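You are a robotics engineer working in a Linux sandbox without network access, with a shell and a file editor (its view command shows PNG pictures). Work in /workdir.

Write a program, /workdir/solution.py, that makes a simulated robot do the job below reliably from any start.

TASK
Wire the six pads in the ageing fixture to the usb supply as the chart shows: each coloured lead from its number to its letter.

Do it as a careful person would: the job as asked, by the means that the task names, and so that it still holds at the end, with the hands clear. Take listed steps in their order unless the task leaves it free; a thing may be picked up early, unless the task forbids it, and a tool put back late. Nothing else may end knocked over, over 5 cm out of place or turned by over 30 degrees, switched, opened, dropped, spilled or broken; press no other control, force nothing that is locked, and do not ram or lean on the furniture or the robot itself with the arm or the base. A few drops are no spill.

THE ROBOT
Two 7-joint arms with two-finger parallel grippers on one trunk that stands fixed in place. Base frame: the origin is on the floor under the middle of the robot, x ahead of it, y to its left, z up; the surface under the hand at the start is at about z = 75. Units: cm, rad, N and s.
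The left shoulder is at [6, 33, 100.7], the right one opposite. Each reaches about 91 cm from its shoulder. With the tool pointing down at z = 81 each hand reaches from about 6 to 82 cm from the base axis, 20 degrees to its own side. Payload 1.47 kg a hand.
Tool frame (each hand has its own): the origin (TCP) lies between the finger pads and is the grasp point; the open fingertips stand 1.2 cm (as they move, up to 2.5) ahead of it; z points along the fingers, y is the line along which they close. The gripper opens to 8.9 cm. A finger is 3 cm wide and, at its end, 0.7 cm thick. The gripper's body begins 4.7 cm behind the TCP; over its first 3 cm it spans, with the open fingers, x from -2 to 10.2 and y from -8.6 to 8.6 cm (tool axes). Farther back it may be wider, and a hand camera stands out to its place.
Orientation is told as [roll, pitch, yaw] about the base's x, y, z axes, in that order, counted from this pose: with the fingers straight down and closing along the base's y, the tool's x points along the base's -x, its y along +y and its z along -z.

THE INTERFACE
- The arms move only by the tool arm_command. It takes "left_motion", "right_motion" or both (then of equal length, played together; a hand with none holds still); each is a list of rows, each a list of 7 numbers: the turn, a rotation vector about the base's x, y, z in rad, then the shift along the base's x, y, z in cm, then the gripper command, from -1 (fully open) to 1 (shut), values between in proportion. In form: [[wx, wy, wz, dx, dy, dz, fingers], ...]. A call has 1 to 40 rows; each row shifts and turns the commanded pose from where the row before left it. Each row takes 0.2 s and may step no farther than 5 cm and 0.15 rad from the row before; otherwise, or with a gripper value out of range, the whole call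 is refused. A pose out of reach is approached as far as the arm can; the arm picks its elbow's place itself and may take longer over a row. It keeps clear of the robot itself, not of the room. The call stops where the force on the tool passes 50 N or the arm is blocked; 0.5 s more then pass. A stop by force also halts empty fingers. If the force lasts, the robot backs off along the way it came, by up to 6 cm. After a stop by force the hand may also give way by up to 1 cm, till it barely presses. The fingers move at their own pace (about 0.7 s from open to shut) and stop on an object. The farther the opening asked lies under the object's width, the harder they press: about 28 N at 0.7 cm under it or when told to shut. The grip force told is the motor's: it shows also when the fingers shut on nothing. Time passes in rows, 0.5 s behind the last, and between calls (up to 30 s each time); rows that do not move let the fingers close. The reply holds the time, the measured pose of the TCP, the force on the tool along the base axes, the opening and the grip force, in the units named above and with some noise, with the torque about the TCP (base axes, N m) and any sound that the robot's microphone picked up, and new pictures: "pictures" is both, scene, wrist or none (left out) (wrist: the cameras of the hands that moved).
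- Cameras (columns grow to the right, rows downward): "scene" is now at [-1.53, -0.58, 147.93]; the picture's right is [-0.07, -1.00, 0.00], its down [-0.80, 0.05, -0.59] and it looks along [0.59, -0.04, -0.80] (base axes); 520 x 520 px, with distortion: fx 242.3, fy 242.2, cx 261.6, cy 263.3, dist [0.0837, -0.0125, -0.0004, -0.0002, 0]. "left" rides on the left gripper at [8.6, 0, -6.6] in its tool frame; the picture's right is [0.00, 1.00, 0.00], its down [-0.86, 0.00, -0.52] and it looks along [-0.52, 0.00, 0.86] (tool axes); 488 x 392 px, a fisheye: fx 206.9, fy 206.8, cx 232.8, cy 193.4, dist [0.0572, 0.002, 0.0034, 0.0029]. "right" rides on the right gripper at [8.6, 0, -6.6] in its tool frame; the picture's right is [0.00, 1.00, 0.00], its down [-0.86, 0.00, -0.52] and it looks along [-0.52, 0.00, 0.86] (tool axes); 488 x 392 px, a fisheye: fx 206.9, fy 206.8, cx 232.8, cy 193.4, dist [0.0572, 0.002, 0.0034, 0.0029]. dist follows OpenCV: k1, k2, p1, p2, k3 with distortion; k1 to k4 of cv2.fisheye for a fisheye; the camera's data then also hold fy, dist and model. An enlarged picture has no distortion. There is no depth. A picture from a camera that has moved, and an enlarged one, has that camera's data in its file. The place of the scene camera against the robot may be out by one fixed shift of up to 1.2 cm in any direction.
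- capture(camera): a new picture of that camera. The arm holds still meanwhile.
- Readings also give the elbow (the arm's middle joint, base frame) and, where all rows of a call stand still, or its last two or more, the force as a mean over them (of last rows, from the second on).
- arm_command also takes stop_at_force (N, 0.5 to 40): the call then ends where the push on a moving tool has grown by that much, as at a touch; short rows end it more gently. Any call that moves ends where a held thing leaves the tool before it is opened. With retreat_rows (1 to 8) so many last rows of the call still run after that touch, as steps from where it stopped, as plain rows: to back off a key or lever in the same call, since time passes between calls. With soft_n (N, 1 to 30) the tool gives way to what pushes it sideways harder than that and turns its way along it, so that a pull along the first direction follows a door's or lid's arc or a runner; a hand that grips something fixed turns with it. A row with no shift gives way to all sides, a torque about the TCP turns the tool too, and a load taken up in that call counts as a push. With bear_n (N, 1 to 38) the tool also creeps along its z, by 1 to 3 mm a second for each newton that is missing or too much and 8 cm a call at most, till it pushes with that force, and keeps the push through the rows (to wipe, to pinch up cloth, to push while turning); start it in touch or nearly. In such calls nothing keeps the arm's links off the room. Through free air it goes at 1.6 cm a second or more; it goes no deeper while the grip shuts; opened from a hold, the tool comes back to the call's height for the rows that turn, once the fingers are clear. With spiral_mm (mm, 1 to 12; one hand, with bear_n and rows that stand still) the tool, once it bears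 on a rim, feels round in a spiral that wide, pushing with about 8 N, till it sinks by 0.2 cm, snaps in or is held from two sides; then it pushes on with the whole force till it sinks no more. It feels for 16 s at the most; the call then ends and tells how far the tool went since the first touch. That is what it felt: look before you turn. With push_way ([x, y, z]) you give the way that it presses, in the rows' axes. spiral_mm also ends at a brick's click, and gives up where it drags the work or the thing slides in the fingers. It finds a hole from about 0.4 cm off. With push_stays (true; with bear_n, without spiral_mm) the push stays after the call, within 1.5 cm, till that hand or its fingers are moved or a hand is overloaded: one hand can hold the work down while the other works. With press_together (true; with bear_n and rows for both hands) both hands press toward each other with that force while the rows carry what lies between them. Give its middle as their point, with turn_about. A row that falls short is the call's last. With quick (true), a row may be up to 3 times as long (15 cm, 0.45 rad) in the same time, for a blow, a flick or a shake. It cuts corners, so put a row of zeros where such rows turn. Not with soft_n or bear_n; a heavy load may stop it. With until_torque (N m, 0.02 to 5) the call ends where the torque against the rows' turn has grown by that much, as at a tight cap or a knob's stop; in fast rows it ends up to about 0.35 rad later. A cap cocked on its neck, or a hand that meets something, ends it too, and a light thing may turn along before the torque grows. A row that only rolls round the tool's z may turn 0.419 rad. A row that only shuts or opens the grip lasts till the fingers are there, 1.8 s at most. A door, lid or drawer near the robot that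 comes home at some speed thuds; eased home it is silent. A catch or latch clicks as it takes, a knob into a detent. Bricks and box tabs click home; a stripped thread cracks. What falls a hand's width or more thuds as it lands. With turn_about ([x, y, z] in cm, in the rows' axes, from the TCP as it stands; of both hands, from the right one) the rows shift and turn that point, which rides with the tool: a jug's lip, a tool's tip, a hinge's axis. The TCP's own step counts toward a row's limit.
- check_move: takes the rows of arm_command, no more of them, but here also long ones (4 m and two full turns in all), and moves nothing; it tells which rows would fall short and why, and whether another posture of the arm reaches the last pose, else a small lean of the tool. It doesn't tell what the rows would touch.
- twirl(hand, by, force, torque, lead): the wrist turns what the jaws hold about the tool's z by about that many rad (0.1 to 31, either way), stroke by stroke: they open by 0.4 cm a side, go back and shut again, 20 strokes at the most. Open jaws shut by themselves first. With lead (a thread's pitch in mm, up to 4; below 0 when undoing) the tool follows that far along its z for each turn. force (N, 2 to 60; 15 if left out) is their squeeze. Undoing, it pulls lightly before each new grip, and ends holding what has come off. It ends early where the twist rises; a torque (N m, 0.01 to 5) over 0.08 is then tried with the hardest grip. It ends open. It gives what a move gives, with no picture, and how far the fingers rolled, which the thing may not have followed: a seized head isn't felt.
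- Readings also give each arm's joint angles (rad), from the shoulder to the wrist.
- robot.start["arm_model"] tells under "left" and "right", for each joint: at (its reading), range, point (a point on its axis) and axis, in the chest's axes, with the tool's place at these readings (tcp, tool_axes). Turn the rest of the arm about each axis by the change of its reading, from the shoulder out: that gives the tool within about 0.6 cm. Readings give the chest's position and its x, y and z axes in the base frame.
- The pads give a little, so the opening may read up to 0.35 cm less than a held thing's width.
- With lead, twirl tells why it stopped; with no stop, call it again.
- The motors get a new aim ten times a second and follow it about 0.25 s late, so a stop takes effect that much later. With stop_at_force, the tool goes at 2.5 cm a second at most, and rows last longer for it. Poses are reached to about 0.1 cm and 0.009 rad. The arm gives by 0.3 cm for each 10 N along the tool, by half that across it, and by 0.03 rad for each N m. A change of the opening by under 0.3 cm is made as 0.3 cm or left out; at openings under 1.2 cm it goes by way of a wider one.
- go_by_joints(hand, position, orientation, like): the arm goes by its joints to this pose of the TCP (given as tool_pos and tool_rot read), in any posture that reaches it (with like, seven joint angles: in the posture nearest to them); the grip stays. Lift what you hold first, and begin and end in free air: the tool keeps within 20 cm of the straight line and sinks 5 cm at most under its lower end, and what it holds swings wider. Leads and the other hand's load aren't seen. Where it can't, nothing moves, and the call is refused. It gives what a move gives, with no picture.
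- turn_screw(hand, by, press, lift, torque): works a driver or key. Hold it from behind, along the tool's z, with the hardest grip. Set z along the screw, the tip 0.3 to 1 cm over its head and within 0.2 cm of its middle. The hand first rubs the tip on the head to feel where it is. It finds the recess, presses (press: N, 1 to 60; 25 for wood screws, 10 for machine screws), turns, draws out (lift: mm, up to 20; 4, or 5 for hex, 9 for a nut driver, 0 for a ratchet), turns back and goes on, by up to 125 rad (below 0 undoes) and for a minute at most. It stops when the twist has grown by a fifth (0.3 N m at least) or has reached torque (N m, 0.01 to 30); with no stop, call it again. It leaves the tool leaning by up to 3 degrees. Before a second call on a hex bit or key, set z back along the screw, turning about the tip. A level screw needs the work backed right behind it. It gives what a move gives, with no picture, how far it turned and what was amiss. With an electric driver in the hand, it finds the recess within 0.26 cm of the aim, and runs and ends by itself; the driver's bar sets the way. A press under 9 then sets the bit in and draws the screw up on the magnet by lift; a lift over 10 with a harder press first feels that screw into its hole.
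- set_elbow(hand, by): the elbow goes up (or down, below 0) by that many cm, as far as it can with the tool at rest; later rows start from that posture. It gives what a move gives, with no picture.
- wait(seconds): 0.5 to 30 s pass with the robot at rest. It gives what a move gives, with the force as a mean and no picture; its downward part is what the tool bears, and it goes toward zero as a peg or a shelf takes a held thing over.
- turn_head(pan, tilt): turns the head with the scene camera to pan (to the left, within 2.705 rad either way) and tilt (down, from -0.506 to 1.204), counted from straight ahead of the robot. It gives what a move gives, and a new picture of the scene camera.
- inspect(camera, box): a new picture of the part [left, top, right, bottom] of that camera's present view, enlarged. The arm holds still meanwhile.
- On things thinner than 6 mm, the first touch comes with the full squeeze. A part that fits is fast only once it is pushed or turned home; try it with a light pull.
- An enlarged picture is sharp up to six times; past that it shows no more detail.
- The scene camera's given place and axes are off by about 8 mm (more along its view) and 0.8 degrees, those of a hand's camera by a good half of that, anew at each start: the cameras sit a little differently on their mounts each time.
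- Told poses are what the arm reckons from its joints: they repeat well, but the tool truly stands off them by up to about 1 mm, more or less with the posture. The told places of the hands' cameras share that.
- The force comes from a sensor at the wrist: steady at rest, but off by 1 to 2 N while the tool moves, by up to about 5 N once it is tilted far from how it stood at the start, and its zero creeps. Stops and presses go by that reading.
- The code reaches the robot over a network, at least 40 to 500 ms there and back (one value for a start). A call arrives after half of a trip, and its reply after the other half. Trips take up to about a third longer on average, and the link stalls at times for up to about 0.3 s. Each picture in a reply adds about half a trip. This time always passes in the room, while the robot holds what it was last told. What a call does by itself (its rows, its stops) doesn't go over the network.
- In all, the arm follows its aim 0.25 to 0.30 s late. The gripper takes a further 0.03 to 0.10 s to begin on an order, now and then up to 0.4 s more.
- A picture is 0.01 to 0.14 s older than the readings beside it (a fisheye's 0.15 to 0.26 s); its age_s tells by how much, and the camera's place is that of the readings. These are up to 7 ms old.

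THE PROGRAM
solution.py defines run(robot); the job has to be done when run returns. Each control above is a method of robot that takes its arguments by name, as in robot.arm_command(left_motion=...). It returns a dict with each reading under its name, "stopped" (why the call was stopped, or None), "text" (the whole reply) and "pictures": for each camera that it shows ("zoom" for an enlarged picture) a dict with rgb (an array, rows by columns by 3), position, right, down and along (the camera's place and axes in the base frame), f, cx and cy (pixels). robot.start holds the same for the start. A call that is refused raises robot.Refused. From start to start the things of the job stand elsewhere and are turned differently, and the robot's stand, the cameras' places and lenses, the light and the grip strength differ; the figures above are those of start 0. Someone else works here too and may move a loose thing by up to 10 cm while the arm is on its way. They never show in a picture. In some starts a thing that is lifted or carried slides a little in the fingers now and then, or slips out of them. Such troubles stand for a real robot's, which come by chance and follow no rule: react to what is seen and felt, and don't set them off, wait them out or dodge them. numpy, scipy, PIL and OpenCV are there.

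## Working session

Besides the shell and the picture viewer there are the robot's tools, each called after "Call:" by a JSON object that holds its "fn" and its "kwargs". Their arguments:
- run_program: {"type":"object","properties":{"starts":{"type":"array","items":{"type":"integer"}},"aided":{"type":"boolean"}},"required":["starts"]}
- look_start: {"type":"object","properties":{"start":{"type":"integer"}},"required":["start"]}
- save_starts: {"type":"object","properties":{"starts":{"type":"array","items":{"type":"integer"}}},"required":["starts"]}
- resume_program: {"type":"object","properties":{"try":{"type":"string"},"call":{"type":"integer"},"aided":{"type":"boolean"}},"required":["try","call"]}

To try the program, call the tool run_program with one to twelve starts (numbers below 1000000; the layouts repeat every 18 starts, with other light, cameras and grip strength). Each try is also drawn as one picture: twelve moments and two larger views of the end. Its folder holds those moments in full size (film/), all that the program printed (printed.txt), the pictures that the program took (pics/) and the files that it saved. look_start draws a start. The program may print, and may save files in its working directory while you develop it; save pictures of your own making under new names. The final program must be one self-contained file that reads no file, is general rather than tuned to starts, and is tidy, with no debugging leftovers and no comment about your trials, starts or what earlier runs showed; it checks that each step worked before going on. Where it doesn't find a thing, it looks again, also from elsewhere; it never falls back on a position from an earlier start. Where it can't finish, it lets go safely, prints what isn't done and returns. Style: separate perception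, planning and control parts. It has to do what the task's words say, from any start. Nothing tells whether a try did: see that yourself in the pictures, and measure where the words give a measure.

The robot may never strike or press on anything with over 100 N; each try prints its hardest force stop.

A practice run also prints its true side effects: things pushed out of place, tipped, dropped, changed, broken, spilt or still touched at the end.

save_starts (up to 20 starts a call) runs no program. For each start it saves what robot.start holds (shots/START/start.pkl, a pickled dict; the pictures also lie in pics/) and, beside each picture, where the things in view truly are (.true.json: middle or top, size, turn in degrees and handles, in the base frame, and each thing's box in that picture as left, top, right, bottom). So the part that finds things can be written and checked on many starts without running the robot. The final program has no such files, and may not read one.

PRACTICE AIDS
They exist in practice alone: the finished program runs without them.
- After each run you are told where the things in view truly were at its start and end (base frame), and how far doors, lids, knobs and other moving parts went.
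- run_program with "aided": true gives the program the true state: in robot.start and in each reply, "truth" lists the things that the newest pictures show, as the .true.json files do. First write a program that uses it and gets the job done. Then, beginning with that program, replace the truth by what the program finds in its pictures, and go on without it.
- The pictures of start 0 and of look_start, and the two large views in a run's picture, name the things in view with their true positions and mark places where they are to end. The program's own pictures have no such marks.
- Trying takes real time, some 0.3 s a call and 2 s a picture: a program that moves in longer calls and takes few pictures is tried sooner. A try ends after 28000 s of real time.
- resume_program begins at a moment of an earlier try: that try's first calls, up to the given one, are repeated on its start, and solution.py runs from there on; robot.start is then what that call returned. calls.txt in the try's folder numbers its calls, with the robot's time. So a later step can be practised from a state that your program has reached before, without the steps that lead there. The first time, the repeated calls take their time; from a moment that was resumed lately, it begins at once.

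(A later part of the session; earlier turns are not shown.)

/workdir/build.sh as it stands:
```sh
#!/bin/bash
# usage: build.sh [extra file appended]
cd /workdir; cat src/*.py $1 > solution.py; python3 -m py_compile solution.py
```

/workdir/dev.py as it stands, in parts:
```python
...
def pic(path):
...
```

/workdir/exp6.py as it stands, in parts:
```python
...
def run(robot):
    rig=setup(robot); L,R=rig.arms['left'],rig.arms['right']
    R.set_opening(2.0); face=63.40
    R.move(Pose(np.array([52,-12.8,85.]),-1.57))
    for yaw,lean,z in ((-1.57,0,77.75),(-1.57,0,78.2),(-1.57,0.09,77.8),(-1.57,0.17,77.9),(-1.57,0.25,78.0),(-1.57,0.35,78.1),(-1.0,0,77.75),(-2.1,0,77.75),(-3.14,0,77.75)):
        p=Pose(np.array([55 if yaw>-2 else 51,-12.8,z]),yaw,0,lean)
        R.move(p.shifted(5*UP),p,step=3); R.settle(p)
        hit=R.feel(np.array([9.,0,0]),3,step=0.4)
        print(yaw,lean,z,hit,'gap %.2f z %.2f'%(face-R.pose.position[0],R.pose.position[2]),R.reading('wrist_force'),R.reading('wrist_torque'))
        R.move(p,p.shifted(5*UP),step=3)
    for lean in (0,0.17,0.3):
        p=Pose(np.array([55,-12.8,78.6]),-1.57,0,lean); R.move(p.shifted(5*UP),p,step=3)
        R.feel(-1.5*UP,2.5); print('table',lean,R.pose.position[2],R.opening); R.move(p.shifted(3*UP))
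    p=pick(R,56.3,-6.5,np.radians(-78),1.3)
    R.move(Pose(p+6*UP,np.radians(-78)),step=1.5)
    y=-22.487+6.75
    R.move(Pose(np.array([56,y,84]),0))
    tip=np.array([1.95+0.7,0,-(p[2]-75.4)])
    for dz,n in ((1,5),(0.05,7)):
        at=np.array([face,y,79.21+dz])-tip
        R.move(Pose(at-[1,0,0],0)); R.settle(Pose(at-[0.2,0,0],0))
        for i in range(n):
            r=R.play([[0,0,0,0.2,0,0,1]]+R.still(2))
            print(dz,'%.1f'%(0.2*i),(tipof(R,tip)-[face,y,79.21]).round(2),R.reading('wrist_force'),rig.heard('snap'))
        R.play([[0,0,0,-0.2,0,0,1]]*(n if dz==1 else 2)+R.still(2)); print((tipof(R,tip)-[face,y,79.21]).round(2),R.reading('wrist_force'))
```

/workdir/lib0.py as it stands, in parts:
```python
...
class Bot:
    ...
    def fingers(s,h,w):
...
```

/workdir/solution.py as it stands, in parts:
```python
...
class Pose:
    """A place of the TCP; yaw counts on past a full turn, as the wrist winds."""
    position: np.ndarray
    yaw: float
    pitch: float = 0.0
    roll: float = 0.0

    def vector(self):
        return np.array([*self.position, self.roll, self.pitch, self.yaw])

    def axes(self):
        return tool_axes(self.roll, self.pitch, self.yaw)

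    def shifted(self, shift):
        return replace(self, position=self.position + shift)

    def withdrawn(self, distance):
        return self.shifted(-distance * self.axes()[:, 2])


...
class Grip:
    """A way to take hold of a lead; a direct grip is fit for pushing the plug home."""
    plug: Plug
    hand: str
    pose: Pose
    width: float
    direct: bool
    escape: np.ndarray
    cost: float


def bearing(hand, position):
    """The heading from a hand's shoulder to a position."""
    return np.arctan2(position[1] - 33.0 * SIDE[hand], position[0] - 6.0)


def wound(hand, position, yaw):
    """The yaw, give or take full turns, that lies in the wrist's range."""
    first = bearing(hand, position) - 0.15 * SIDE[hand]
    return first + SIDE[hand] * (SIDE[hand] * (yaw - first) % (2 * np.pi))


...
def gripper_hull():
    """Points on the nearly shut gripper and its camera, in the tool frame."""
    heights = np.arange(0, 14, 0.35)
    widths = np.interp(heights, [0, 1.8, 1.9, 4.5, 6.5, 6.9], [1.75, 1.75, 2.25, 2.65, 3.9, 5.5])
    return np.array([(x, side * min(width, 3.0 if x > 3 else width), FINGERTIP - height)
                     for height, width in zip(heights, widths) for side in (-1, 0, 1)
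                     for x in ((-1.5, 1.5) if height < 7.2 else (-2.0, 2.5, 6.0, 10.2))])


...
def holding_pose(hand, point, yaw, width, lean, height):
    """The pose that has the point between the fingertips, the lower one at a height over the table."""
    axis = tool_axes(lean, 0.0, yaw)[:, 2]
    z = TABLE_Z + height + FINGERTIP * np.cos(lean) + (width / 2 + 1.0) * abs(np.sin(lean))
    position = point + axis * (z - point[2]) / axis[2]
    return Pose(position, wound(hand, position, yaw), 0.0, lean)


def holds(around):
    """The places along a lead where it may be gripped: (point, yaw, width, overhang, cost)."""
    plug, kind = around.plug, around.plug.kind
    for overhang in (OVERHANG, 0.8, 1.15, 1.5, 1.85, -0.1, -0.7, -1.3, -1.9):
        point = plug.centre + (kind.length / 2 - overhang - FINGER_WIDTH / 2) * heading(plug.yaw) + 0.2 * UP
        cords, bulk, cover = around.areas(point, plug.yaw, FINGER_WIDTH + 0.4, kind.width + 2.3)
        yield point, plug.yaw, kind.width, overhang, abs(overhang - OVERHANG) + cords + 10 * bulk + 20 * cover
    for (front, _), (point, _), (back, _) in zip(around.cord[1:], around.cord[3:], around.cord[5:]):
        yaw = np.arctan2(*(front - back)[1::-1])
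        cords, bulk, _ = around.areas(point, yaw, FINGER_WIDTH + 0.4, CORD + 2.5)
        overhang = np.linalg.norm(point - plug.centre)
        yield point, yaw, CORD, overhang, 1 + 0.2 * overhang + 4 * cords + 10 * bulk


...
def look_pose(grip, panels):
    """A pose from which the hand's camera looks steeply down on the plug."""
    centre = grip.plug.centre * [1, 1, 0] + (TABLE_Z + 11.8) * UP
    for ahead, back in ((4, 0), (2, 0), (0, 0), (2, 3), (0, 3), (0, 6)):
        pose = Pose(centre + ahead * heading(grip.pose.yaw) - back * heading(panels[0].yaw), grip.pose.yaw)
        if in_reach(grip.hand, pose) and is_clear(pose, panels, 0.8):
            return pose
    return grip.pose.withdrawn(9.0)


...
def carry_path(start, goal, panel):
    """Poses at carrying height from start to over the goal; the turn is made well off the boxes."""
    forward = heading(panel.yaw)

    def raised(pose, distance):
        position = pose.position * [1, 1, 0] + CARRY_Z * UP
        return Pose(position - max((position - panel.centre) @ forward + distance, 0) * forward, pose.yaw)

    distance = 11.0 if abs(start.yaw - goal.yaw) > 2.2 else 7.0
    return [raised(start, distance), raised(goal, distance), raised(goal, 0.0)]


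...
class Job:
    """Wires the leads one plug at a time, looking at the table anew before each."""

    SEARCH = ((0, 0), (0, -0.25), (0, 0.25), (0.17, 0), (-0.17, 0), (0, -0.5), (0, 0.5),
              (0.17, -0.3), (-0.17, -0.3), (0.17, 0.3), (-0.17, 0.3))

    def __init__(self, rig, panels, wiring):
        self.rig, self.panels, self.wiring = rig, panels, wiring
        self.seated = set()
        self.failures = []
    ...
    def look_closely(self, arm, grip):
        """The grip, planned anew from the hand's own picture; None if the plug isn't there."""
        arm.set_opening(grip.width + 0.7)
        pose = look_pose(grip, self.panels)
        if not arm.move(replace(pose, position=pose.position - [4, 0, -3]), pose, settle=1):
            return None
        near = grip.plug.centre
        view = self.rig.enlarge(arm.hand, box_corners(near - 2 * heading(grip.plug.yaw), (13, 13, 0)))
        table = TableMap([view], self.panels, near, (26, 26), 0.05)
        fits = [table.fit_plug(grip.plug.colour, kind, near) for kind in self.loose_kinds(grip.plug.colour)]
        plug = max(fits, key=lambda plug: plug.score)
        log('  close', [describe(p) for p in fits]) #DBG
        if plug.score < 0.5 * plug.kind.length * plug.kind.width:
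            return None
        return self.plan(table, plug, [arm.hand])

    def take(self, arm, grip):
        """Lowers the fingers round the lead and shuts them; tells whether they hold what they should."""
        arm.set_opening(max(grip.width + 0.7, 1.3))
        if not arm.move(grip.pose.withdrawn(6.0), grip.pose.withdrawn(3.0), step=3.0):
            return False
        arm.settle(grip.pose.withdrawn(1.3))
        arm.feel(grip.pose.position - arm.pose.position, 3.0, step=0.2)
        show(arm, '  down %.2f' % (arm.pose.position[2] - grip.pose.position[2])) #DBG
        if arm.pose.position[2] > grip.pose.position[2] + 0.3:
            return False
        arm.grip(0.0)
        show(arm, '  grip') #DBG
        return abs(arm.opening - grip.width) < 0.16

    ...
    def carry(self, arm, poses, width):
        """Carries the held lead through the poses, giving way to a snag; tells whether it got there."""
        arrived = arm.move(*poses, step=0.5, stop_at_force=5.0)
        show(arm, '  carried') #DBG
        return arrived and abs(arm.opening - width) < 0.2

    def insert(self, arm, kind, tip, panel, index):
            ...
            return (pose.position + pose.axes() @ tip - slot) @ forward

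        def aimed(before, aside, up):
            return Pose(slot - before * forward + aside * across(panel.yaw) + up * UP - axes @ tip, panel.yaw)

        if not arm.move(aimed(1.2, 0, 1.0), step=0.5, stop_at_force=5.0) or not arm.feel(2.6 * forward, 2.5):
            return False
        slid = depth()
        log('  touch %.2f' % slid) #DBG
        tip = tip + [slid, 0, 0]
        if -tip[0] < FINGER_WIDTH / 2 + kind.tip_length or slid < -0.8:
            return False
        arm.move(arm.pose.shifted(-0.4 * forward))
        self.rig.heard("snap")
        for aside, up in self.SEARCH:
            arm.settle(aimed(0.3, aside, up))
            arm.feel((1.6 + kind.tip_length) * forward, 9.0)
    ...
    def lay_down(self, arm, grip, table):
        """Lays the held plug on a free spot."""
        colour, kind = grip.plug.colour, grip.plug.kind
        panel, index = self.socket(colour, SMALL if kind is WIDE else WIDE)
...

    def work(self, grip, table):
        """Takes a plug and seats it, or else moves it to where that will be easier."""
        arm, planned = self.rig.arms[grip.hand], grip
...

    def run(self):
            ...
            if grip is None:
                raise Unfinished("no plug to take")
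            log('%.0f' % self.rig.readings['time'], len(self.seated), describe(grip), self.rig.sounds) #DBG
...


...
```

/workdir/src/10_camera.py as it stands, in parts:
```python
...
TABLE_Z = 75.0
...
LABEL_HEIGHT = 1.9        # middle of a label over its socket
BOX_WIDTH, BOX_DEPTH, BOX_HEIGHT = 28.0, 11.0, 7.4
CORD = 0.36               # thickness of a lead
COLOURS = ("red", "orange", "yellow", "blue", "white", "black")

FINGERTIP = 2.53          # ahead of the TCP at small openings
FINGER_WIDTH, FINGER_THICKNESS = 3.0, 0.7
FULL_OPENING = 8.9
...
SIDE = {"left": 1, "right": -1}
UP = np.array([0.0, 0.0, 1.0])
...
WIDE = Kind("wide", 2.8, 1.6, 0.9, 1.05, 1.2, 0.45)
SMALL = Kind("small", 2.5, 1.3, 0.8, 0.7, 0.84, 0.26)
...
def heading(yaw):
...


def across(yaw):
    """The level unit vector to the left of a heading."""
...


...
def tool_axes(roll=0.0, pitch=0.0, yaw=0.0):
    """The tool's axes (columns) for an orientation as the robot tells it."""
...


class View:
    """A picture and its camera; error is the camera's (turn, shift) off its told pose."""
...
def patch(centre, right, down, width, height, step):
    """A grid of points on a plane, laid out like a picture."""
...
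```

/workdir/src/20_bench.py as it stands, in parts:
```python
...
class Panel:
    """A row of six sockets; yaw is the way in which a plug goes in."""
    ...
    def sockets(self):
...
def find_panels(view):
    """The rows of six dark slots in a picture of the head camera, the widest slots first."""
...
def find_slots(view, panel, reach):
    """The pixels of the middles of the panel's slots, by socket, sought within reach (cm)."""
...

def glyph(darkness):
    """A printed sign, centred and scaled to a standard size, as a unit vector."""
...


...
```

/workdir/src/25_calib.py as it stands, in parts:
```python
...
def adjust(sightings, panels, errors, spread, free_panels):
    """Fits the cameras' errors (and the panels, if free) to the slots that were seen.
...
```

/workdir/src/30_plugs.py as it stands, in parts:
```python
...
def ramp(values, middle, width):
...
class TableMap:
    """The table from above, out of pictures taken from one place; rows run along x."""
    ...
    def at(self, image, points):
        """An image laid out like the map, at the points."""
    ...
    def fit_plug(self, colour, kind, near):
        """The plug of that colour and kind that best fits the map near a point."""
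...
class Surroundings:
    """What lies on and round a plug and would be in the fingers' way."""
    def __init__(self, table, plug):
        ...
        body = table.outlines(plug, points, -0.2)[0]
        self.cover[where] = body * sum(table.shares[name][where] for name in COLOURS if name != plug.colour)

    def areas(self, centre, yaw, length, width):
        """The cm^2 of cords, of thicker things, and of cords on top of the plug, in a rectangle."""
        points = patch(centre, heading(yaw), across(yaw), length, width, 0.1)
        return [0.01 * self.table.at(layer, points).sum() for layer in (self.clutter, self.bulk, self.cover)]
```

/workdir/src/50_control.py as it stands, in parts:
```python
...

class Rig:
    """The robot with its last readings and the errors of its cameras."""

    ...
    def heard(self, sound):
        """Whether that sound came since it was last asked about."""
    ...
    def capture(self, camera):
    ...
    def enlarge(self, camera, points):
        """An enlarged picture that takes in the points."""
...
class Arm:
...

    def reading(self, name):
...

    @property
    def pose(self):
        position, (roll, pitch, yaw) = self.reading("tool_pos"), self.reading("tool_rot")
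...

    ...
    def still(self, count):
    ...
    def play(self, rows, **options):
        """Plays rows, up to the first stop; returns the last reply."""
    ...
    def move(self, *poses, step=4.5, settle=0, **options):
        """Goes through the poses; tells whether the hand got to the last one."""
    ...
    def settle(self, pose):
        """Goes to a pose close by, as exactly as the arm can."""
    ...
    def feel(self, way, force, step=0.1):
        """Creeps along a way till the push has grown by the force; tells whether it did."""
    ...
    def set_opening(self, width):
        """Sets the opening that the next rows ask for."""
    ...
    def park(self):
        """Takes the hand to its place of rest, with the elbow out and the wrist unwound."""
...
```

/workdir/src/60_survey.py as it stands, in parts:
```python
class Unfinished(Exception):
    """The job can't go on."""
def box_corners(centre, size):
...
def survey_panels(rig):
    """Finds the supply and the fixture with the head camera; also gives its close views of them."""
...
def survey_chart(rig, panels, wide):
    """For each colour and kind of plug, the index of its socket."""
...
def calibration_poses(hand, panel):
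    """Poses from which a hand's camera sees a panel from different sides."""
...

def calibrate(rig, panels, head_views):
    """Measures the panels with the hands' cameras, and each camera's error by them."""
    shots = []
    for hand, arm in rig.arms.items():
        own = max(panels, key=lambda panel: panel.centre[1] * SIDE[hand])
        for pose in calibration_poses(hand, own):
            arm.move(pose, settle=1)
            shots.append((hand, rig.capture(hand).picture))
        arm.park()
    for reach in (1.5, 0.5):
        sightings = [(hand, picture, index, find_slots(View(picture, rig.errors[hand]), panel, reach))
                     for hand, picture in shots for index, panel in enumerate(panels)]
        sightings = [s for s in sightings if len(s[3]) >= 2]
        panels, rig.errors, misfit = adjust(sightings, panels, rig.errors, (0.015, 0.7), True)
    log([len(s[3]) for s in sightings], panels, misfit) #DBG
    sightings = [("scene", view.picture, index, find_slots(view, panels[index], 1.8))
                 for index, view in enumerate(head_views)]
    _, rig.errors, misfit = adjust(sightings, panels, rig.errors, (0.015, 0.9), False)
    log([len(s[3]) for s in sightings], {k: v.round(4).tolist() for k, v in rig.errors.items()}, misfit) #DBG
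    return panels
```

View /workdir/view/a.png

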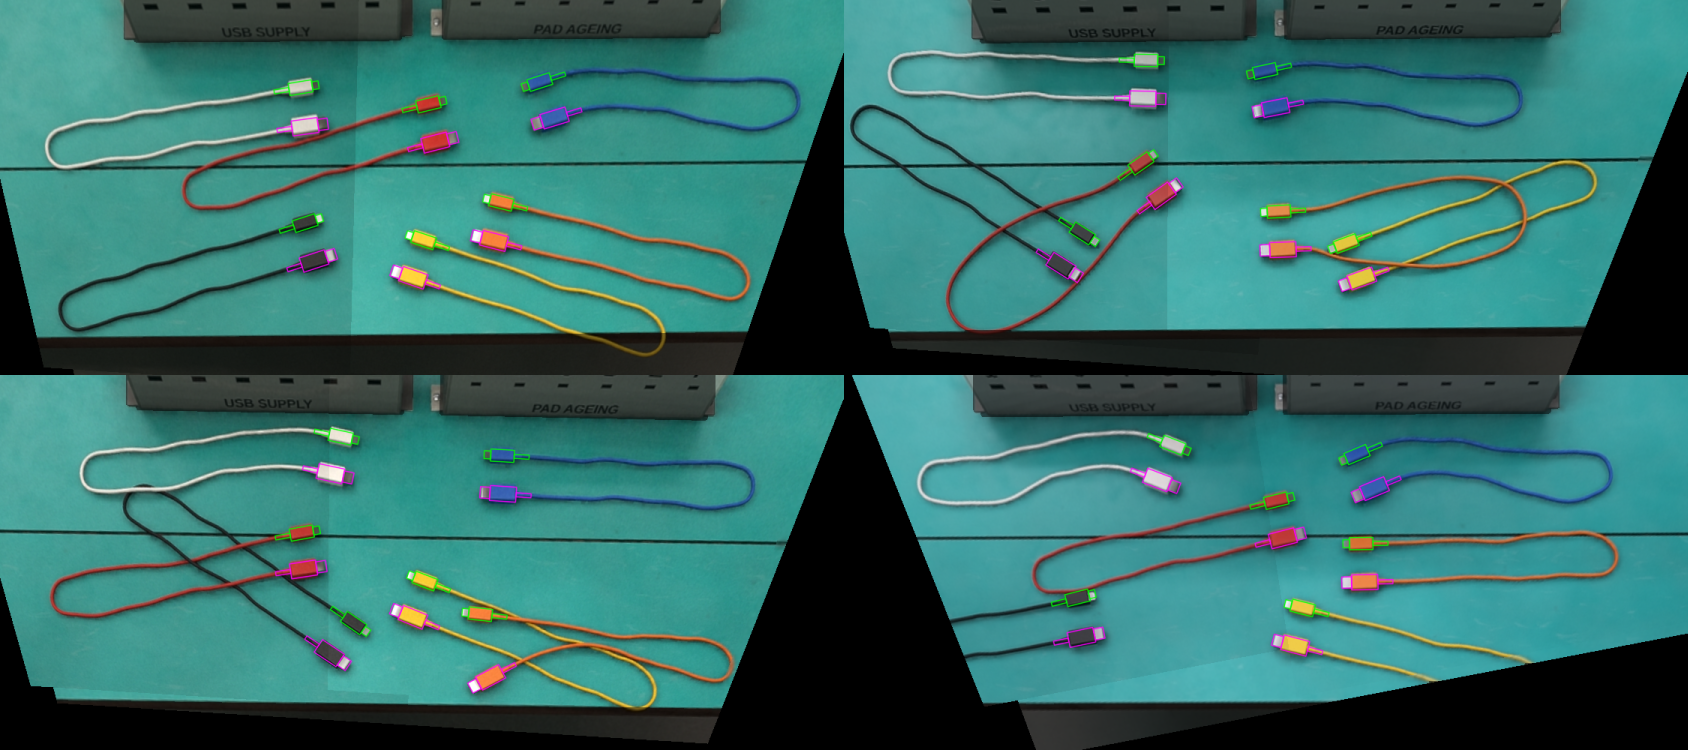

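```bash
cd /workdir && cp -r src src_old && python3 - <<'E'
import re
s=open('src/10_camera.py').read()
s=s.replace("BOX_WIDTH, BOX_DEPTH, BOX_HEIGHT = 28.0, 11.0, 7.4","BOX_WIDTH, BOX_DEPTH, BOX_HEIGHT = 28.0, 11.0, 8.0")
s=s.replace("FINGERTIP = 2.53 ","FINGERTIP = 2.55 ").replace("FINGER_WIDTH, FINGER_THICKNESS = 3.0, 0.7","FINGER_WIDTH, FINGER_THICKNESS = 3.0, 0.45")
open('src/10_camera.py','w').write(s)
s=open('src/20_bench.py').read()
s=s.replace('''def glyph(darkness):''','''def find_again(view, panel):
    """The panel where this view has it, if that is a few cm from where it is thought to be."""
    shifts = sorted(product(range(-3, 4), repeat=2), key=np.linalg.norm)
    return max((Panel(panel.centre + [x, y, 0], panel.yaw) for x, y in shifts),
               key=lambda shifted: len(find_slots(view, shifted, 0.7)))


def glyph(darkness):''')
open('src/20_bench.py','w').write(s)
s=open('src/60_survey.py').read()
a=s.index('def calibrate(')
s=s[:a]+'''def calibrate(rig, panels, head_views):
    """Measures the panels with the hands' cameras, and each camera's error by them."""
    head_sightings = [("scene", view.picture, index, find_slots(view, panels[index], 1.0))
                      for index, view in enumerate(head_views)]
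    panels, shots = list(panels), []
    for hand, arm in rig.arms.items():
        own = max((0, 1), key=lambda index: panels[index].centre[1] * SIDE[hand])
        views = []
        for pose in calibration_poses(hand, panels[own]):
            arm.move(pose, settle=1)
            views.append(rig.capture(hand))
        arm.park()
        panels[own] = find_again(views[0], panels[own])
        shots += [(hand, view.picture) for view in views]
    for reach in (1.8, 0.8, 0.5):
        sightings = [(hand, picture, index, find_slots(View(picture, rig.errors[hand]), panel, reach))
                     for hand, picture in shots for index, panel in enumerate(panels)]
        sightings = [s for s in sightings if len(s[3]) >= 2]
        panels, rig.errors, misfit = adjust(sightings, panels, rig.errors, (0.015, 0.7), True)
    log([len(s[3]) for s in sightings], panels, misfit) #DBG
    _, rig.errors, misfit = adjust(head_sightings, panels, rig.errors, (0.015, 0.9), False)
    log([len(s[3]) for s in head_sightings], {k: v.round(4).tolist() for k, v in rig.errors.items()}, misfit) #DBG
    return panels


'''
open('src/60_survey.py','w').write(s)
E
cat > src/40_plan.py <<'E'


# =============================================================================
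# Planning
# =============================================================================

REACH = (30.0, 70.0)       # of the wrist from the shoulder, seen from above
LEAD_SPAN = 40.0           # how far a plug may be laid from its seated twin
CARRY_Z = 84.0
OVERHANG = 0.45            # of a plug's body past the fingers, in the best grip
ROOM = 6.6                 # from a box, for an upright grip on a plug that lies along it


@dataclass(frozen=True)
class Pose:
    """A place of the TCP; yaw counts on past a full turn, as the wrist winds."""
    position: np.ndarray
    yaw: float
    pitch: float = 0.0
    roll: float = 0.0

    def vector(self):
        return np.array([*self.position, self.roll, self.pitch, self.yaw])

    def axes(self):
        return tool_axes(self.roll, self.pitch, self.yaw)

    def shifted(self, shift):
        return replace(self, position=self.position + shift)

    def withdrawn(self, distance):
        return self.shifted(-distance * self.axes()[:, 2])

    def offset(self, points):
        """How far points lie ahead of this pose, to its left and over it."""
        return (points - self.position) @ np.array([heading(self.yaw), across(self.yaw), UP]).T


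@dataclass
class Grip:
    """A way to take hold of a lead; a direct grip is fit for pushing the plug home."""
    plug: Plug
    hand: str
    pose: Pose
    width: float
    direct: bool
    escape: np.ndarray
    cost: float


@dataclass
class Sweep:
    """A push along the table with the shut fingers."""
    plug: Plug
    hand: str
    pose: Pose
    way: np.ndarray
    cost: float


def bearing(hand, position):
    """The heading from a hand's shoulder to a position."""
    return np.arctan2(position[1] - 33.0 * SIDE[hand], position[0] - 6.0)


def wound(hand, position, yaw):
    """The yaw, give or take full turns, that lies in the wrist's range."""
    first = bearing(hand, position) - 0.15 * SIDE[hand]
    return first + SIDE[hand] * (SIDE[hand] * (yaw - first) % (2 * np.pi))


def in_reach(hand, pose):
    spans = [np.hypot(x - 6.0, y - 33.0 * SIDE[hand]) for x, y, _ in (pose.position, pose.withdrawn(25.0).position)]
    return REACH[0] < min(spans) and max(spans) < REACH[1]


def gripper_hull():
    """Points on the nearly shut gripper and its camera, in the tool frame."""
    heights = np.arange(0, 14, 0.2)
    widths = np.interp(heights, [0, 1.8, 1.9, 4.5, 6.0, 6.4, 6.85, 7.2], [1.6, 1.75, 2.25, 2.65, 3.7, 4.35, 5.5, 6.1])
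    return np.array([(x, side * min(width, 3.0 if x > 3 else width), FINGERTIP - height)
                     for height, width in zip(heights, widths) for side in (-1, 0, 1)
                     for x in ((-1.5, 0, 1.5) if height < 7.2 else (-2.0, 2.5, 5.4) if height < 8.4 else (-2.0, 2.5, 10.2))])


HULL = gripper_hull()


class Bench:
    """The two boxes, the socket for each plug, and which plugs are seated."""

    def __init__(self, panels, wiring):
        self.panels, self.wiring, self.seated = panels, wiring, set()
        self.forward = heading(panels[0].yaw)

    def socket(self, colour, kind):
        panel = self.panels[kind is SMALL]
        return Pose(panel.sockets()[self.wiring[colour, kind]], panel.yaw)

    def seating_pose(self, plug):
        """About where the TCP stands when the plug goes into its socket."""
        socket = self.socket(plug.colour, plug.kind)
        return socket.shifted(2.3 * UP - 1.5 * heading(socket.yaw))

    def loose_kinds(self, colour):
        return [kind for kind in (WIDE, SMALL) if (colour, kind) not in self.seated]

    def gap(self, point):
        return min(panel.distance(point) for panel in self.panels)

    def clears_plugs(self, pose):
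        """Whether the gripper keeps off the seated plugs."""
        points = pose.position + HULL @ pose.axes().T
        return not any((np.abs(self.socket(*end).offset(points) + [2, 0, 0]) < [2, 1.0, 0.7]).all(1).any()
                       for end in self.seated)

    def is_clear(self, pose, margin=0.2):
        """Whether the gripper keeps off the boxes, the seated plugs and what stands behind the faces."""
        points = pose.position + HULL @ pose.axes().T
        for panel in self.panels:
            low = points[:, 2] < TABLE_Z + BOX_HEIGHT + margin / 4
            behind = (points - panel.centre) @ heading(panel.yaw) > 3.0
            if np.any((panel.distance(points) < margin) & (low | behind)):
                return False
        return self.clears_plugs(pose)

    def shade(self, plug, other):
        """How much the plug and its cord, once seated, would be in the way to another (0 to 1)."""
        ahead, aside, _ = self.socket(plug.colour, plug.kind).offset(other.centre)
        return float(ramp(ahead, -12, 12) * (1 - ramp(abs(aside), 5, 4)))


def opening_for(width, lean=0.0):
    return max(width + (0.55 if lean else 0.7), 1.3)


def holding_pose(hand, point, yaw, opening, lean, height):
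    """The pose that has the point between the fingertips, the lower one at a height over the table."""
    axis = tool_axes(lean, 0.0, yaw)[:, 2]
    z = TABLE_Z + height + FINGERTIP * np.cos(lean) + (opening / 2 + FINGER_THICKNESS) * abs(np.sin(lean))
    position = point + axis * (z - point[2]) / axis[2]
    return Pose(position, wound(hand, position, yaw), 0.0, lean)


def holds(around):
    """The places along a lead where it may be gripped: (point, yaw, width, overhang, cost)."""
    plug, kind = around.plug, around.plug.kind
    for overhang in (OVERHANG, 0.8, 1.15, 1.5, 1.85, -0.1, -0.7, -1.3, -1.9):
        point = plug.centre + (kind.length / 2 - overhang - FINGER_WIDTH / 2) * heading(plug.yaw) + 0.1 * UP
        cords, bulk, cover = around.areas(point, plug.yaw, FINGER_WIDTH + 0.4, kind.width + 2.0)
        yield point, plug.yaw, kind.width, overhang, abs(overhang - OVERHANG) + 0.5 * cords + 6 * bulk + 20 * cover
    for (front, _), (point, _), (back, _) in zip(around.cord[1:], around.cord[3:], around.cord[5:]):
        yaw = np.arctan2(*(front - back)[1::-1])
        cords, bulk, _ = around.areas(point, yaw, FINGER_WIDTH + 0.4, CORD + 2.2)
        overhang = np.linalg.norm(point - plug.centre)
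        yield point, yaw, CORD, overhang, 4 + 0.2 * overhang + 4 * cords + 10 * bulk


def plan_grip(around, bench, hands, failures, seat=True):
    """The best grip on a plug, or None; without seat it is only to be moved."""
    plug, grips = around.plug, []
    for (point, yaw, width, overhang, cost), hand, flip in product(holds(around), hands, (0.0, np.pi)):
        on_body = width > CORD
        for lean in (0.0, 0.09, -0.09, 0.17, -0.17, 0.25, -0.25) if on_body else (0.0,):
            height = 0.15 if on_body and not lean else 0.0
            pose = holding_pose(hand, point, yaw + flip, opening_for(width, lean), lean, height)
            if bench.is_clear(pose):
                break
        else:
            continue
        direct = (seat and not flip and OVERHANG <= overhang <= plug.kind.length - 1.3
                  and in_reach(hand, bench.seating_pose(plug)))
        slide = 6.0 if not on_body else 2.5 * around.is_crossed()
        escape = (-slide if overhang > 0 else slide) * heading(plug.yaw)
        if not (in_reach(hand, pose.shifted(escape)) and bench.is_clear(pose.shifted(escape + 0.3 * UP))):
            escape = np.zeros(3)
        if in_reach(hand, pose) and (on_body or escape.any()):
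            tried = sum(np.linalg.norm(failed.position - pose.position) < 1.0 for failed in failures)
            cost += 5 * (not direct) + 0.5 * bool(flip) + 4 * abs(lean) + 0.1 * abs(pose.yaw) + 3 * tried
            grips.append(Grip(plug, hand, pose, width, direct, escape, cost))
    return min(grips, key=lambda grip: grip.cost, default=None)


def plan_sweep(plug, bench, failures):
    """A sweep that brings a plug out from close by a box, or None."""
    sweeps = []
    for back, hand, side in product((0.8, 2.0, 3.5), SIDE, (-1, 1)):
        point = plug.centre * [1, 1, 0] - back * heading(plug.yaw) + TABLE_Z * UP
        gap = bench.gap(point)
        start = max(gap - 2.2, 1.0)
        pose = holding_pose(hand, point + (gap - start) * bench.forward, bench.panels[0].yaw + side * np.pi / 2,
                            0.0, -0.5 * side, 0.0)
        if in_reach(hand, pose) and bench.clears_plugs(pose):
            tried = sum(np.linalg.norm(failed.position - pose.position) < 0.7 for failed in failures)
            cost = 0.3 * back + 2 * (gap < 2.9 and back < 3) + 0.1 * abs(pose.yaw) + 3 * tried
            sweeps.append(Sweep(plug, hand, pose, (start - ROOM + 0.8) * bench.forward, cost))
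    return min(sweeps, key=lambda sweep: sweep.cost, default=None)


def plan_next(table, plugs, bench, failures):
    """The grip or sweep to go for next: near the boxes first, and a lead that is half done."""
    options = []
    for plug in plugs:
        others = [other for other in plugs if other is not plug]
        action = plan_grip(Surroundings(table, plug), bench, SIDE, failures)
        if action is None or action.width == CORD and bench.gap(plug.centre) < ROOM:
            action = plan_sweep(plug, bench, failures) or action
        if isinstance(action, Sweep):
            for other in others:
                if np.linalg.norm(other.centre - plug.centre - action.way) < 4.0:
                    seat = bench.shade(other, plug) == 0
                    action = plan_grip(Surroundings(table, other), bench, SIDE, failures, seat) or action
        if action is None:
            continue
        gap = bench.gap(plug.centre)
        cost = action.cost + 0.25 * gap - 5 * (gap < ROOM) + 3 * len(bench.loose_kinds(plug.colour))
        if isinstance(action, Grip) and action.direct:
            socket = bench.socket(action.plug.colour, action.plug.kind)
            for other in (other for other in plugs if other is not action.plug):
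                cost += 8 * bench.shade(action.plug, other)
                if other.colour == action.plug.colour:
                    cost += 0.4 * max(np.linalg.norm(other.centre - socket.position) - 26, 0)
        options.append((cost, action))
    return min(options, key=lambda option: option[0], default=(0, None))[1]


def look_pose(grip, bench):
    """A pose from which the hand's camera looks steeply down on the plug."""
    centre = grip.plug.centre * [1, 1, 0] + (TABLE_Z + 11.8) * UP
    for ahead, back in ((4, 0), (2, 0), (0, 0), (2, 3), (0, 3), (0, 6)):
        pose = Pose(centre + ahead * heading(grip.pose.yaw) - back * bench.forward, grip.pose.yaw)
        if in_reach(grip.hand, pose) and bench.is_clear(pose, 0.8):
            return pose
    return grip.pose.withdrawn(9.0)


def plan_laying(grip, table, bench):
    """The pose that lays the gripped plug, unturned, on a free spot from which it can go to its socket."""
    plug, options = grip.plug, []
    target, twin = bench.seating_pose(plug), (plug.colour, SMALL if plug.kind is WIDE else WIDE)
    clutter = cv2.GaussianBlur(np.float32(1 - table.shares["mat"]), (0, 0), 0.6 / table.step)
    footprint = patch(-0.7 * heading(plug.yaw), heading(plug.yaw), across(plug.yaw), 8.0, 5.0, 0.5)
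    inside = ndimage.distance_transform_edt(np.pad(table.table, 1))[1:-1, 1:-1] * table.step
    hands = [hand for hand in SIDE if in_reach(hand, target)]
    for spot in patch(plug.centre, heading(0.0), across(0.0), 61, 61, 1.0).reshape(-1, 3):
        shift = spot - plug.centre
        if (np.linalg.norm(shift) < 5 or table.at(inside, spot[None])[0] < 7 or bench.gap(spot) < ROOM + 3
                or twin in bench.seated and np.linalg.norm(spot - bench.socket(*twin).position) > LEAD_SPAN):
            continue
        cost = (30 * table.at(clutter, spot + footprint).mean() + 0.1 * np.linalg.norm(shift)
                + 0.1 * max(-shift @ heading(plug.yaw), 0) + 0.05 * np.linalg.norm(spot - target.position))
        options.append((cost, spot))
    for _, spot in sorted(options, key=lambda option: option[0]):
        point = spot + (grip.pose.position - plug.centre) @ heading(plug.yaw) * heading(plug.yaw)
        pose = holding_pose(grip.hand, point, grip.pose.yaw, 0.0, 0.0, 0.0)
        if (abs(pose.yaw - grip.pose.yaw) < 1 and in_reach(grip.hand, pose) and bench.is_clear(pose, 1.0)
                and any(all(in_reach(hand, pose.shifted([0, y, 0])) for y in (-4, 4)) for hand in hands)):
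            return pose
    return grip.pose


def carry_path(start, goal, bench):
    """Poses at carrying height from start to over the goal; the turn is made well off the boxes."""
    def raised(pose, distance):
        position = pose.position * [1, 1, 0] + CARRY_Z * UP
        beyond = (position - bench.panels[0].centre) @ bench.forward + distance
        return Pose(position - max(beyond, 0) * bench.forward, pose.yaw)

    distance = 11.0 if abs(start.yaw - goal.yaw) > 2.2 else 7.0
    return [raised(start, distance), raised(goal, distance), raised(goal, 0.0)]


E
python3 - <<'E'
s=open('/workdir/src/30_plugs.py').read()
s=s.replace('''        self.cover[where] = body * sum(table.shares[name][where] for name in COLOURS if name != plug.colour)
''','''        self.cover[where] = body * sum(table.shares[name][where] for name in COLOURS if name != plug.colour)

    def is_crossed(self):
        """Whether another cord lies on the plug or right by its tip."""
        plug, kind = self.plug, self.plug.kind
        end = plug.centre + (kind.length / 2 + kind.tip_length / 2) * heading(plug.yaw)
        return (self.areas(plug.centre, plug.yaw, kind.length, kind.width)[2] > 0.1
                or self.areas(end, plug.yaw, kind.tip_length, kind.width + 1.5)[0] > 0.25)
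''')
open('/workdir/src/30_plugs.py','w').write(s)
s=open('/workdir/src/50_control.py').read()
s=s.replace('''    @property
    def opening(self):''','''    def nudge(self, shift):
        """Shifts the arm's aim; against something firm that makes a push of STIFFNESS N a cm."""
        count = int(np.linalg.norm(shift) / 0.35) + 1
        self.play([[0.0, 0.0, 0.0, *(shift / count).tolist(), self.fingers]] * count + self.still(2))

    @property
    def force(self):
        return self.reading("wrist_force")

    @property
    def opening(self):''')
s=s.replace('''class Rig:''','''STIFFNESS = 20.0           # of the arm against its aim, N a cm


class Rig:''')
open('/workdir/src/50_control.py','w').write(s)
E
cat > src/70_job.py <<'E'
class Seating:
    """Pushes a held plug into its socket by feel; tip is where its end is in the tool frame."""

    SEARCH = ((0, 0), (0, -0.25), (0, 0.25), (0.17, 0), (-0.17, 0), (0, -0.5), (0, 0.5))

    def __init__(self, arm, kind, tip, socket):
        self.arm, self.kind, self.tip, self.socket = arm, kind, tip, socket
        self.forward = heading(socket.yaw)

    def depth(self):
        pose = self.arm.pose
        return self.socket.offset(pose.position + pose.axes() @ self.tip)[0]

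    def aimed(self, before, aside=0.0, up=0.0):
        """The pose that has the plug's end this far before the slot, beside it and over it."""
        socket = self.socket
        return socket.shifted(-before * self.forward + aside * across(socket.yaw) + (up + 0.05) * UP
                              - socket.axes() @ self.tip)

    def touch_face(self):
        """Finds how far the plug stands out of the fingers, by a touch over the slot."""
        arm = self.arm
        if not arm.move(self.aimed(1.2, 0, 1.0), step=0.5, stop_at_force=5.0):
            return False
        arm.move(self.aimed(0.5, 0, 1.0), step=0.3, stop_at_force=2.5)
        touched = arm.feel(2.0 * self.forward, 2.5)
        slid = self.depth()
        log('  touch %.2f' % slid, touched) #DBG
        self.tip = self.tip + [slid, 0, 0]
        arm.move(arm.pose.shifted(-0.3 * self.forward))
        return touched and slid > -1.0 and -self.tip[0] > FINGER_WIDTH / 2 + self.kind.tip_length

    def press(self, rest):
        """Pushes on in small steps, giving way sideways, till the plug snaps in; tells whether it did."""
        arm = self.arm
        for _ in range(8):
            if arm.rig.heard("snap"):
                return True
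            load = arm.force - rest
            push = -load @ self.forward
            if push > 23 or self.depth() > self.kind.tip_length + 0.3:
                return False
            arm.nudge(0.25 * self.forward + (load + push * self.forward) / STIFFNESS / 2)
            log('  push', self.socket.offset(arm.pose.position + arm.pose.axes() @ self.tip).round(2), (arm.force - rest).round(1), arm.reading('wrist_torque'), arm.rig.sounds) #DBG
        return arm.rig.heard("snap")

    def holds_fast(self, rest):
        """Tries the plug with a light pull, and leaves it without load."""
        arm = self.arm
        arm.nudge((arm.force - rest) / STIFFNESS - 0.15 * self.forward)
        pull = (arm.force - rest) @ self.forward
        log('  pull', self.socket.offset(arm.pose.position + arm.pose.axes() @ self.tip).round(2), (arm.force - rest).round(1), arm.rig.sounds) #DBG
        arm.nudge((arm.force - rest) / STIFFNESS)
        return not arm.rig.heard("pop")

    def run(self):
        """Tells whether the plug is seated; if not, it is held clear of the socket."""
        arm = self.arm
        if not self.touch_face():
            return False
        arm.rig.heard("snap")
        for aside, up in self.SEARCH:
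            arm.settle(self.aimed(0.3, aside, up))
            rest = arm.force
            arm.nudge((0.65 - self.depth()) * self.forward)
            log('  probe', aside, up, self.socket.offset(arm.pose.position + arm.pose.axes() @ self.tip).round(2), (arm.force - rest).round(1), arm.reading('wrist_torque'), arm.opening) #DBG
            entered = self.depth() > 0.11
            if entered and self.press(rest) and self.holds_fast(rest):
                return True
            arm.rig.enlarge(arm.hand, box_corners(self.socket.position - 1.5 * self.forward, (5, 3, 2))) #DBG
            arm.nudge((arm.force - rest) / STIFFNESS - (self.depth() + 0.3) * self.forward)
            if arm.opening < 0.5 or entered and not self.touch_face():
                break
        return False


class Job:
    """Wires the leads one plug at a time, looking at the table anew before each."""

    def __init__(self, rig, bench):
        self.rig, self.bench = rig, bench
        self.failures = []
        self.topples = 0

    def overview(self):
        panels = self.bench.panels
        middle = (panels[0].centre + panels[1].centre) / 2 * [1, 1, 0] + [-17, 0, TABLE_Z]
        views = [self.rig.enlarge("scene", box_corners(middle + [0, y, 0], (38, 48, 0))) for y in (-23, 23)]
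        return TableMap(views, panels, middle, (42, 110), 0.08)

    def look_closely(self, arm, grip):
        """The grip, planned anew from the hand's own picture; None if the plug isn't there."""
        arm.set_opening(opening_for(grip.width))
        pose = look_pose(grip, self.bench)
        if not arm.move(pose.shifted([-4, 0, 3]), pose, settle=1):
            return None
        near = grip.plug.centre
        view = self.rig.enlarge(arm.hand, box_corners(near - 2 * heading(grip.plug.yaw), (13, 13, 0)))
        table = TableMap([view], self.bench.panels, near, (26, 26), 0.05)
        fits = [table.fit_plug(grip.plug.colour, kind, near) for kind in self.bench.loose_kinds(grip.plug.colour)]
        plug = max(fits, key=lambda plug: plug.score)
        log('  close', [describe(p) for p in fits]) #DBG
        if plug.score < 0.5 * plug.kind.length * plug.kind.width:
            return None
        return plan_grip(Surroundings(table, plug), self.bench, [arm.hand], self.failures, grip.direct)

    def lower(self, arm, pose):
        """Goes down along the fingers to a pose; gives how far short of it a touch ended that."""
        if arm.move(pose.withdrawn(6.0), pose.withdrawn(3.0), step=3.0):
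            arm.settle(pose.withdrawn(1.4))
            onto_table = pose.position[2] < TABLE_Z + FINGERTIP + 0.1 or pose.roll
            arm.feel(pose.withdrawn(-0.15 * bool(onto_table)).position - arm.pose.position, 2.5, step=0.2)
        show(arm, '  down %.2f' % (arm.pose.position[2] - pose.position[2])) #DBG
        return arm.pose.position[2] - pose.position[2]

    def take(self, arm, grip):
        """Lowers the fingers round the lead and shuts them; tells whether they hold what they should."""
        opening = opening_for(grip.width, grip.pose.roll)
        arm.set_opening(opening)
        if self.lower(arm, grip.pose) > 0.33:
            return False
        arm.grip(0.0)
        show(arm, '  grip') #DBG
        if grip.width > CORD and arm.opening > grip.width + 0.16 and not grip.pose.roll:
            arm.grip(opening + 0.3)
            arm.settle(grip.pose.withdrawn(0.25))
            arm.grip(0.0)
            show(arm, '  high') #DBG
        return abs(arm.opening - grip.width) < 0.16

    def let_go(self, arm):
        if arm.fingers > 0:
            arm.grip(max(arm.opening + 0.7, 1.3))
        arm.move(arm.pose.withdrawn(5.0), step=1.5)

    def carry(self, arm, poses, width):
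        """Carries the held lead through the poses, giving way to a snag; tells whether it got there."""
        arrived = arm.move(*poses, step=0.5, stop_at_force=5.0)
        show(arm, '  carried') #DBG
        return arrived and abs(arm.opening - width) < 0.2

    def lay_down(self, arm, grip, table):
        """Lays the held plug on a free spot."""
        goal = plan_laying(grip, table, self.bench)
        log('  lay', goal.vector().round(1)) #DBG
        if not self.carry(arm, carry_path(arm.pose, goal, self.bench), grip.width):
            goal = replace(arm.pose, position=arm.pose.position * [1, 1, 0] + goal.position[2] * UP)
        arm.move(goal.shifted(1.0 * UP), step=0.5, stop_at_force=3.0)
        arm.feel((goal.position[2] - arm.pose.position[2]) * UP, 2.5, step=0.2)
        show(arm, '  laid') #DBG

    def topple(self, arm, plug):
        """Tips over a plug that stands on its edge between the fingers, to each side in turn."""
        self.topples += 1
        arm.grip(plug.kind.height + 2.4)
        pose = arm.pose
        pose = pose.shifted((TABLE_Z + FINGERTIP + plug.kind.height + 0.15 - pose.position[2]) * UP)
        way = (-1) ** self.topples * 2.4 * across(pose.yaw)
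        arm.settle(pose)
        if self.bench.is_clear(pose.shifted(way)):
            arm.move(pose.shifted(way), step=0.2, stop_at_force=6.0)
        show(arm, '  toppled') #DBG

    def sweep(self, arm, sweep):
        arm.set_opening(0.0)
        arm.move(sweep.pose.withdrawn(12.0))
        if self.lower(arm, sweep.pose) < 0.3:
            arm.move(arm.pose.shifted(0.05 * UP), arm.pose.shifted(sweep.way + 0.05 * UP), step=0.3, stop_at_force=6.0)
            show(arm, '  swept') #DBG
            arm.move(arm.pose.shifted(0.5 * self.bench.forward))
        arm.move(arm.pose.withdrawn(6.0), step=1.5)

    def seat(self, arm, grip, taken):
        """Carries the held plug to its socket and pushes it home; tells whether it is seated."""
        plug, kind = grip.plug, grip.plug.kind
        tip = (plug.centre - taken.position) @ taken.axes() * [1, 0, 1] - [kind.length / 2 + kind.tip_length, 0, 0]
        seating = Seating(arm, kind, tip, self.bench.socket(plug.colour, kind))
        if self.carry(arm, carry_path(arm.pose, seating.aimed(1.2), self.bench), grip.width) and seating.run():
            self.bench.seated.add((plug.colour, kind))
            return True
        return False

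    def handle(self, arm, grip, table):
        """Takes a plug and seats it, or else moves it to where that will be easier."""
        if self.take(arm, grip):
            taken = arm.pose
            freed = taken.withdrawn(0.3).shifted(grip.escape + 0.15 * np.linalg.norm(grip.escape) * UP)
            if grip.width == CORD:
                self.carry(arm, [taken.withdrawn(0.3), freed, taken.shifted(grip.escape)], CORD)
            else:
                lifted = self.carry(arm, [taken.withdrawn(0.3), freed, freed.withdrawn(CARRY_Z - freed.position[2])], grip.width)
                if not (lifted and grip.direct and self.seat(arm, grip, taken)) and arm.opening > 0.5:
                    self.lay_down(arm, grip, table)
        elif arm.fingers > 0 and grip.width > CORD and abs(arm.opening - grip.plug.kind.height) < 0.2:
            self.topple(arm, grip.plug)
        self.let_go(arm)

    def run(self):
        bench = self.bench
        for _ in range(40):
            if len(bench.seated) == len(bench.wiring):
                break
            if self.rig.readings['time'] > TIME_CAP: break #DBG
            table = self.overview()
            plugs = [plug for colour in COLOURS if bench.loose_kinds(colour)
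                     for plug in table.plugs(colour, bench.loose_kinds(colour))]
            action = plan_next(table, plugs, bench, self.failures)
            if action is None:
                raise Unfinished("no plug to take")
            log('%.0f' % self.rig.readings['time'], 'seated', len(bench.seated), 'seen', len(plugs), describe(action), self.rig.sounds) #DBG
            arm = self.rig.arms[action.hand]
            if isinstance(action, Sweep):
                self.sweep(arm, action)
            else:
                grip = self.look_closely(arm, action)
                if grip:
                    log('  plan', describe(grip)) #DBG
                    self.handle(arm, grip, table)
                    action = grip
            self.failures.append(action.pose)
            arm.park()
        self.overview() #DBG


def run(robot):
    rig = Rig(robot)
    for arm in rig.arms.values():
        arm.park()
    panels, wide = survey_panels(rig)
    wiring, views = survey_chart(rig, panels, wide)
    job = Job(rig, Bench(calibrate(rig, panels, views), wiring))
    try:
        job.run()
    except Unfinished as trouble:
        print(trouble)
    finish(job) #DBG
E
cat > dbg.py <<'E'
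_LOG=[]
TIME_CAP=1000
def log(*a):
    _LOG.append(' '.join(str(x) for x in a)); open('log.txt','w').write('\n'.join(_LOG)+'\n')
def describe(g):
    if isinstance(g,Plug): return '%s %s (%.1f %.1f) %.0fdeg s%.2f'%(g.kind.name,g.colour,*g.centre[:2],np.degrees(g.yaw),g.score/g.kind.length/g.kind.width)
    if isinstance(g,Sweep): return describe(g.plug)+' | %s SWEEP %s %s cost%.1f'%(g.hand[0],g.pose.vector().round(1),g.way.round(1),g.cost)
    return describe(g.plug)+' | %s %s w%.1f off%.1f yaw%.0f lean%.2f esc%.1f cost%.1f'%(g.hand[0],'direct' if g.direct else 'MOVE',g.width,(g.pose.position-g.plug.centre)@heading(g.plug.yaw),np.degrees(g.pose.yaw),g.pose.roll,np.linalg.norm(g.escape),g.cost)
def show(arm, tag=''):
    r=arm.rig.readings
    log(tag, '%.0fs'%r['time'], arm.pose.vector().round(2).tolist(), 'F', arm.reading('wrist_force').tolist(), 'w', arm.opening, arm.reading('grip_force'), (r['stopped'] or '')[:50])
def finish(job):
    print('seated',len(job.bench.seated),'actions',sum(not l.startswith(' ') and '|' in l for l in _LOG),'probes',sum(l.startswith('  probe') for l in _LOG),'sounds',job.rig.sounds)
E
cat > t7.py <<'E'
from dev import *
import sys,time
exec(open('dbg.py').read())
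for i in map(int,sys.argv[1:]):
    vs=[View(pic(z)) for z in sorted(glob.glob(f'survey/{i}/*zoom.png'))]
    ps=find_panels(vs[0]); mid=(ps[0].centre+ps[1].centre)/2
    m=TableMap(vs,ps,mid-[16,0,0],(40,90),0.08)
    wiring={(c,k):j for k,o in ((WIDE,'red yellow blue white black orange'),(SMALL,'yellow red white blue orange black')) for j,c in enumerate(o.split())}
    b=Bench(ps,wiring)
    plugs=[p for c in COLOURS for p in m.plugs(c,(WIDE,SMALL))]
    t=time.time(); out=[]
    for n in range(12):
        g=plan_next(m,plugs,b,[])
        if n==0: dt=time.time()-t
        if g is None: out.append('NONE'); break
        out.append('%s%s:%s%s%s'%(g.plug.kind.name[0],g.plug.colour[:3],g.hand[0],'S' if isinstance(g,Sweep) else ('' if g.direct else 'M')+('c' if g.width==CORD else ''),'' if not g.pose.roll else '%.2f'%g.pose.roll))
        plugs=[p for p in plugs if p is not g.plug]; b.seated.add((g.plug.colour,g.plug.kind))
    print(i,'%.1fs'%dt,' '.join(out))
E
./build.sh dbg.py && python3 t7.py 0 1 2 3 4 5 6 7 8 9 10 11 12 13 14 15 16 17
```

```text
0 1.1s sblu:r-0.17 swhi:r0.17 wblu:rM sred:r wred:l sora:r wora:l syel:r wyel:l wwhi:rMc wbla:r sbla:r
1 1.0s wblu:r sblu:rM-0.25 swhi:r0.17 wwhi:r sred:r wred:l sora:r wora:r syel:r wyel:l wbla:r sbla:r
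2 1.1s sblu:r-0.25 swhi:r0.25 wwhi:r wblu:l sora:r wora:r wred:l sred:r syel:r wyel:l wbla:r sbla:rTraceback (most recent call last):
  File "/workdir/t7.py", line 13, in <module>
    g=plan_next(m,plugs,b,[])
  File "solution_all", line 793, in plan_next
AttributeError: 'Grip' object has no attribute 'way'
```

```bash
cd /workdir && python3 - <<'E'
s=open('src/40_plan.py').read()
s=s.replace('''            for other in others:
                if np.linalg.norm(other.centre - plug.centre - action.way) < 4.0:
                    seat = bench.shade(other, plug) == 0
                    action = plan_grip(Surroundings(table, other), bench, SIDE, failures, seat) or action
''','''            ahead = [other for other in plugs
                     if other is not plug and np.linalg.norm(other.centre - plug.centre - action.way) < 4.0]
            if ahead:
                seat = bench.shade(ahead[0], plug) == 0
                action = plan_grip(Surroundings(table, ahead[0]), bench, SIDE, failures, seat) or action
''').replace('''        others = [other for other in plugs if other is not plug]
''','').replace("cost += 8 * bench.shade","cost += 14 * bench.shade")
open('src/40_plan.py','w').write(s)
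E
./build.sh dbg.py && python3 t7.py 0 1 2 3 4 5 6 7 8 9 10 11 12 13 14 15 16 17
```

```text
0 1.1s sblu:r-0.17 wblu:rM swhi:r0.17 sred:r wred:l sora:r wora:l syel:r wyel:l wwhi:rMc wbla:r sbla:r
1 1.1s wblu:r sblu:rM-0.25 wred:l sred:r sora:r swhi:r0.17 wwhi:r wora:r syel:r wyel:l wbla:r sbla:r
2 1.0s sblu:r-0.25 swhi:r0.25 wwhi:r wblu:l sora:r wora:r wred:l sred:r syel:r wyel:l wbla:r sbla:r
3 1.1s sblu:r-0.17 wwhi:rM0.09 sred:r wred:l wblu:l wora:l sora:r syel:l wyel:l sbla:r wbla:r NONE
4 1.0s sora:r wora:l swhi:rM0.25 wwhi:r wred:l wbla:r sbla:r sblu:lM-0.25 sred:r wblu:l syel:l wyel:l
5 1.2s sblu:r-0.17 wblu:l wwhi:rM0.09 swhi:lS-0.50 sred:r wred:l syel:l wyel:l wbla:r sbla:r wora:l sora:r
6 1.1s swhi:r0.25 sblu:lM-0.17 wblu:l wwhi:l sora:r wora:l wred:l sred:r syel:l wyel:l wbla:r sbla:r
7 1.1s sblu:l-0.17 wwhi:rM swhi:lS-0.50 wblu:l sora:r wred:l sred:r wora:l wbla:r sbla:r syel:l wyel:l
8 1.0s sora:r wred:l wora:l sblu:l-0.25 sred:r0.25 syel:l wyel:l sbla:r swhi:r0.17 wwhi:l wblu:l wbla:r
9 1.0s sblu:r-0.17 sora:r wora:l wred:l swhi:r0.25 wwhi:r wbla:r sbla:r wblu:l sred:r syel:l wyel:l
10 1.0s swhi:lM0.17 wwhi:l wblu:l sblu:lM-0.25 sred:r wred:l syel:l wora:l sora:r wbla:l sbla:r wyel:l
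11 1.0s sblu:r swhi:r0.17 wblu:l sora:r sred:r wwhi:r wred:l wora:l wbla:r sbla:r syel:l wyel:l
12 0.9s sblu:l-0.25 wblu:l sora:l sred:r wred:l swhi:rM0.25 wwhi:r wora:l syel:l wyel:l wbla:r sbla:r
13 0.9s sblu:r-0.17 sora:r wred:l swhi:r0.17 wwhi:rM wora:r wbla:r sbla:r syel:r wblu:rM sred:r wyel:rM
14 1.0s sblu:r-0.17 sora:r wblu:r swhi:r0.25 wwhi:r wora:l syel:r wred:l sred:r wyel:l wbla:r sbla:r
15 1.0s sblu:r-0.25 wred:l sora:r wora:l wyel:l syel:l sred:r swhi:r0.17 wwhi:r wblu:l wbla:r sbla:r
16 1.0s sblu:r-0.17 wblu:rM swhi:r0.17 sred:r0.25 wwhi:l wred:rM syel:r wyel:l wora:r sora:r wbla:rM sbla:r
17 1.1s sblu:r-0.25 swhi:r0.25 wred:l wwhi:r wblu:l sred:r sora:r wora:l syel:l wyel:l wbla:r sbla:r
```

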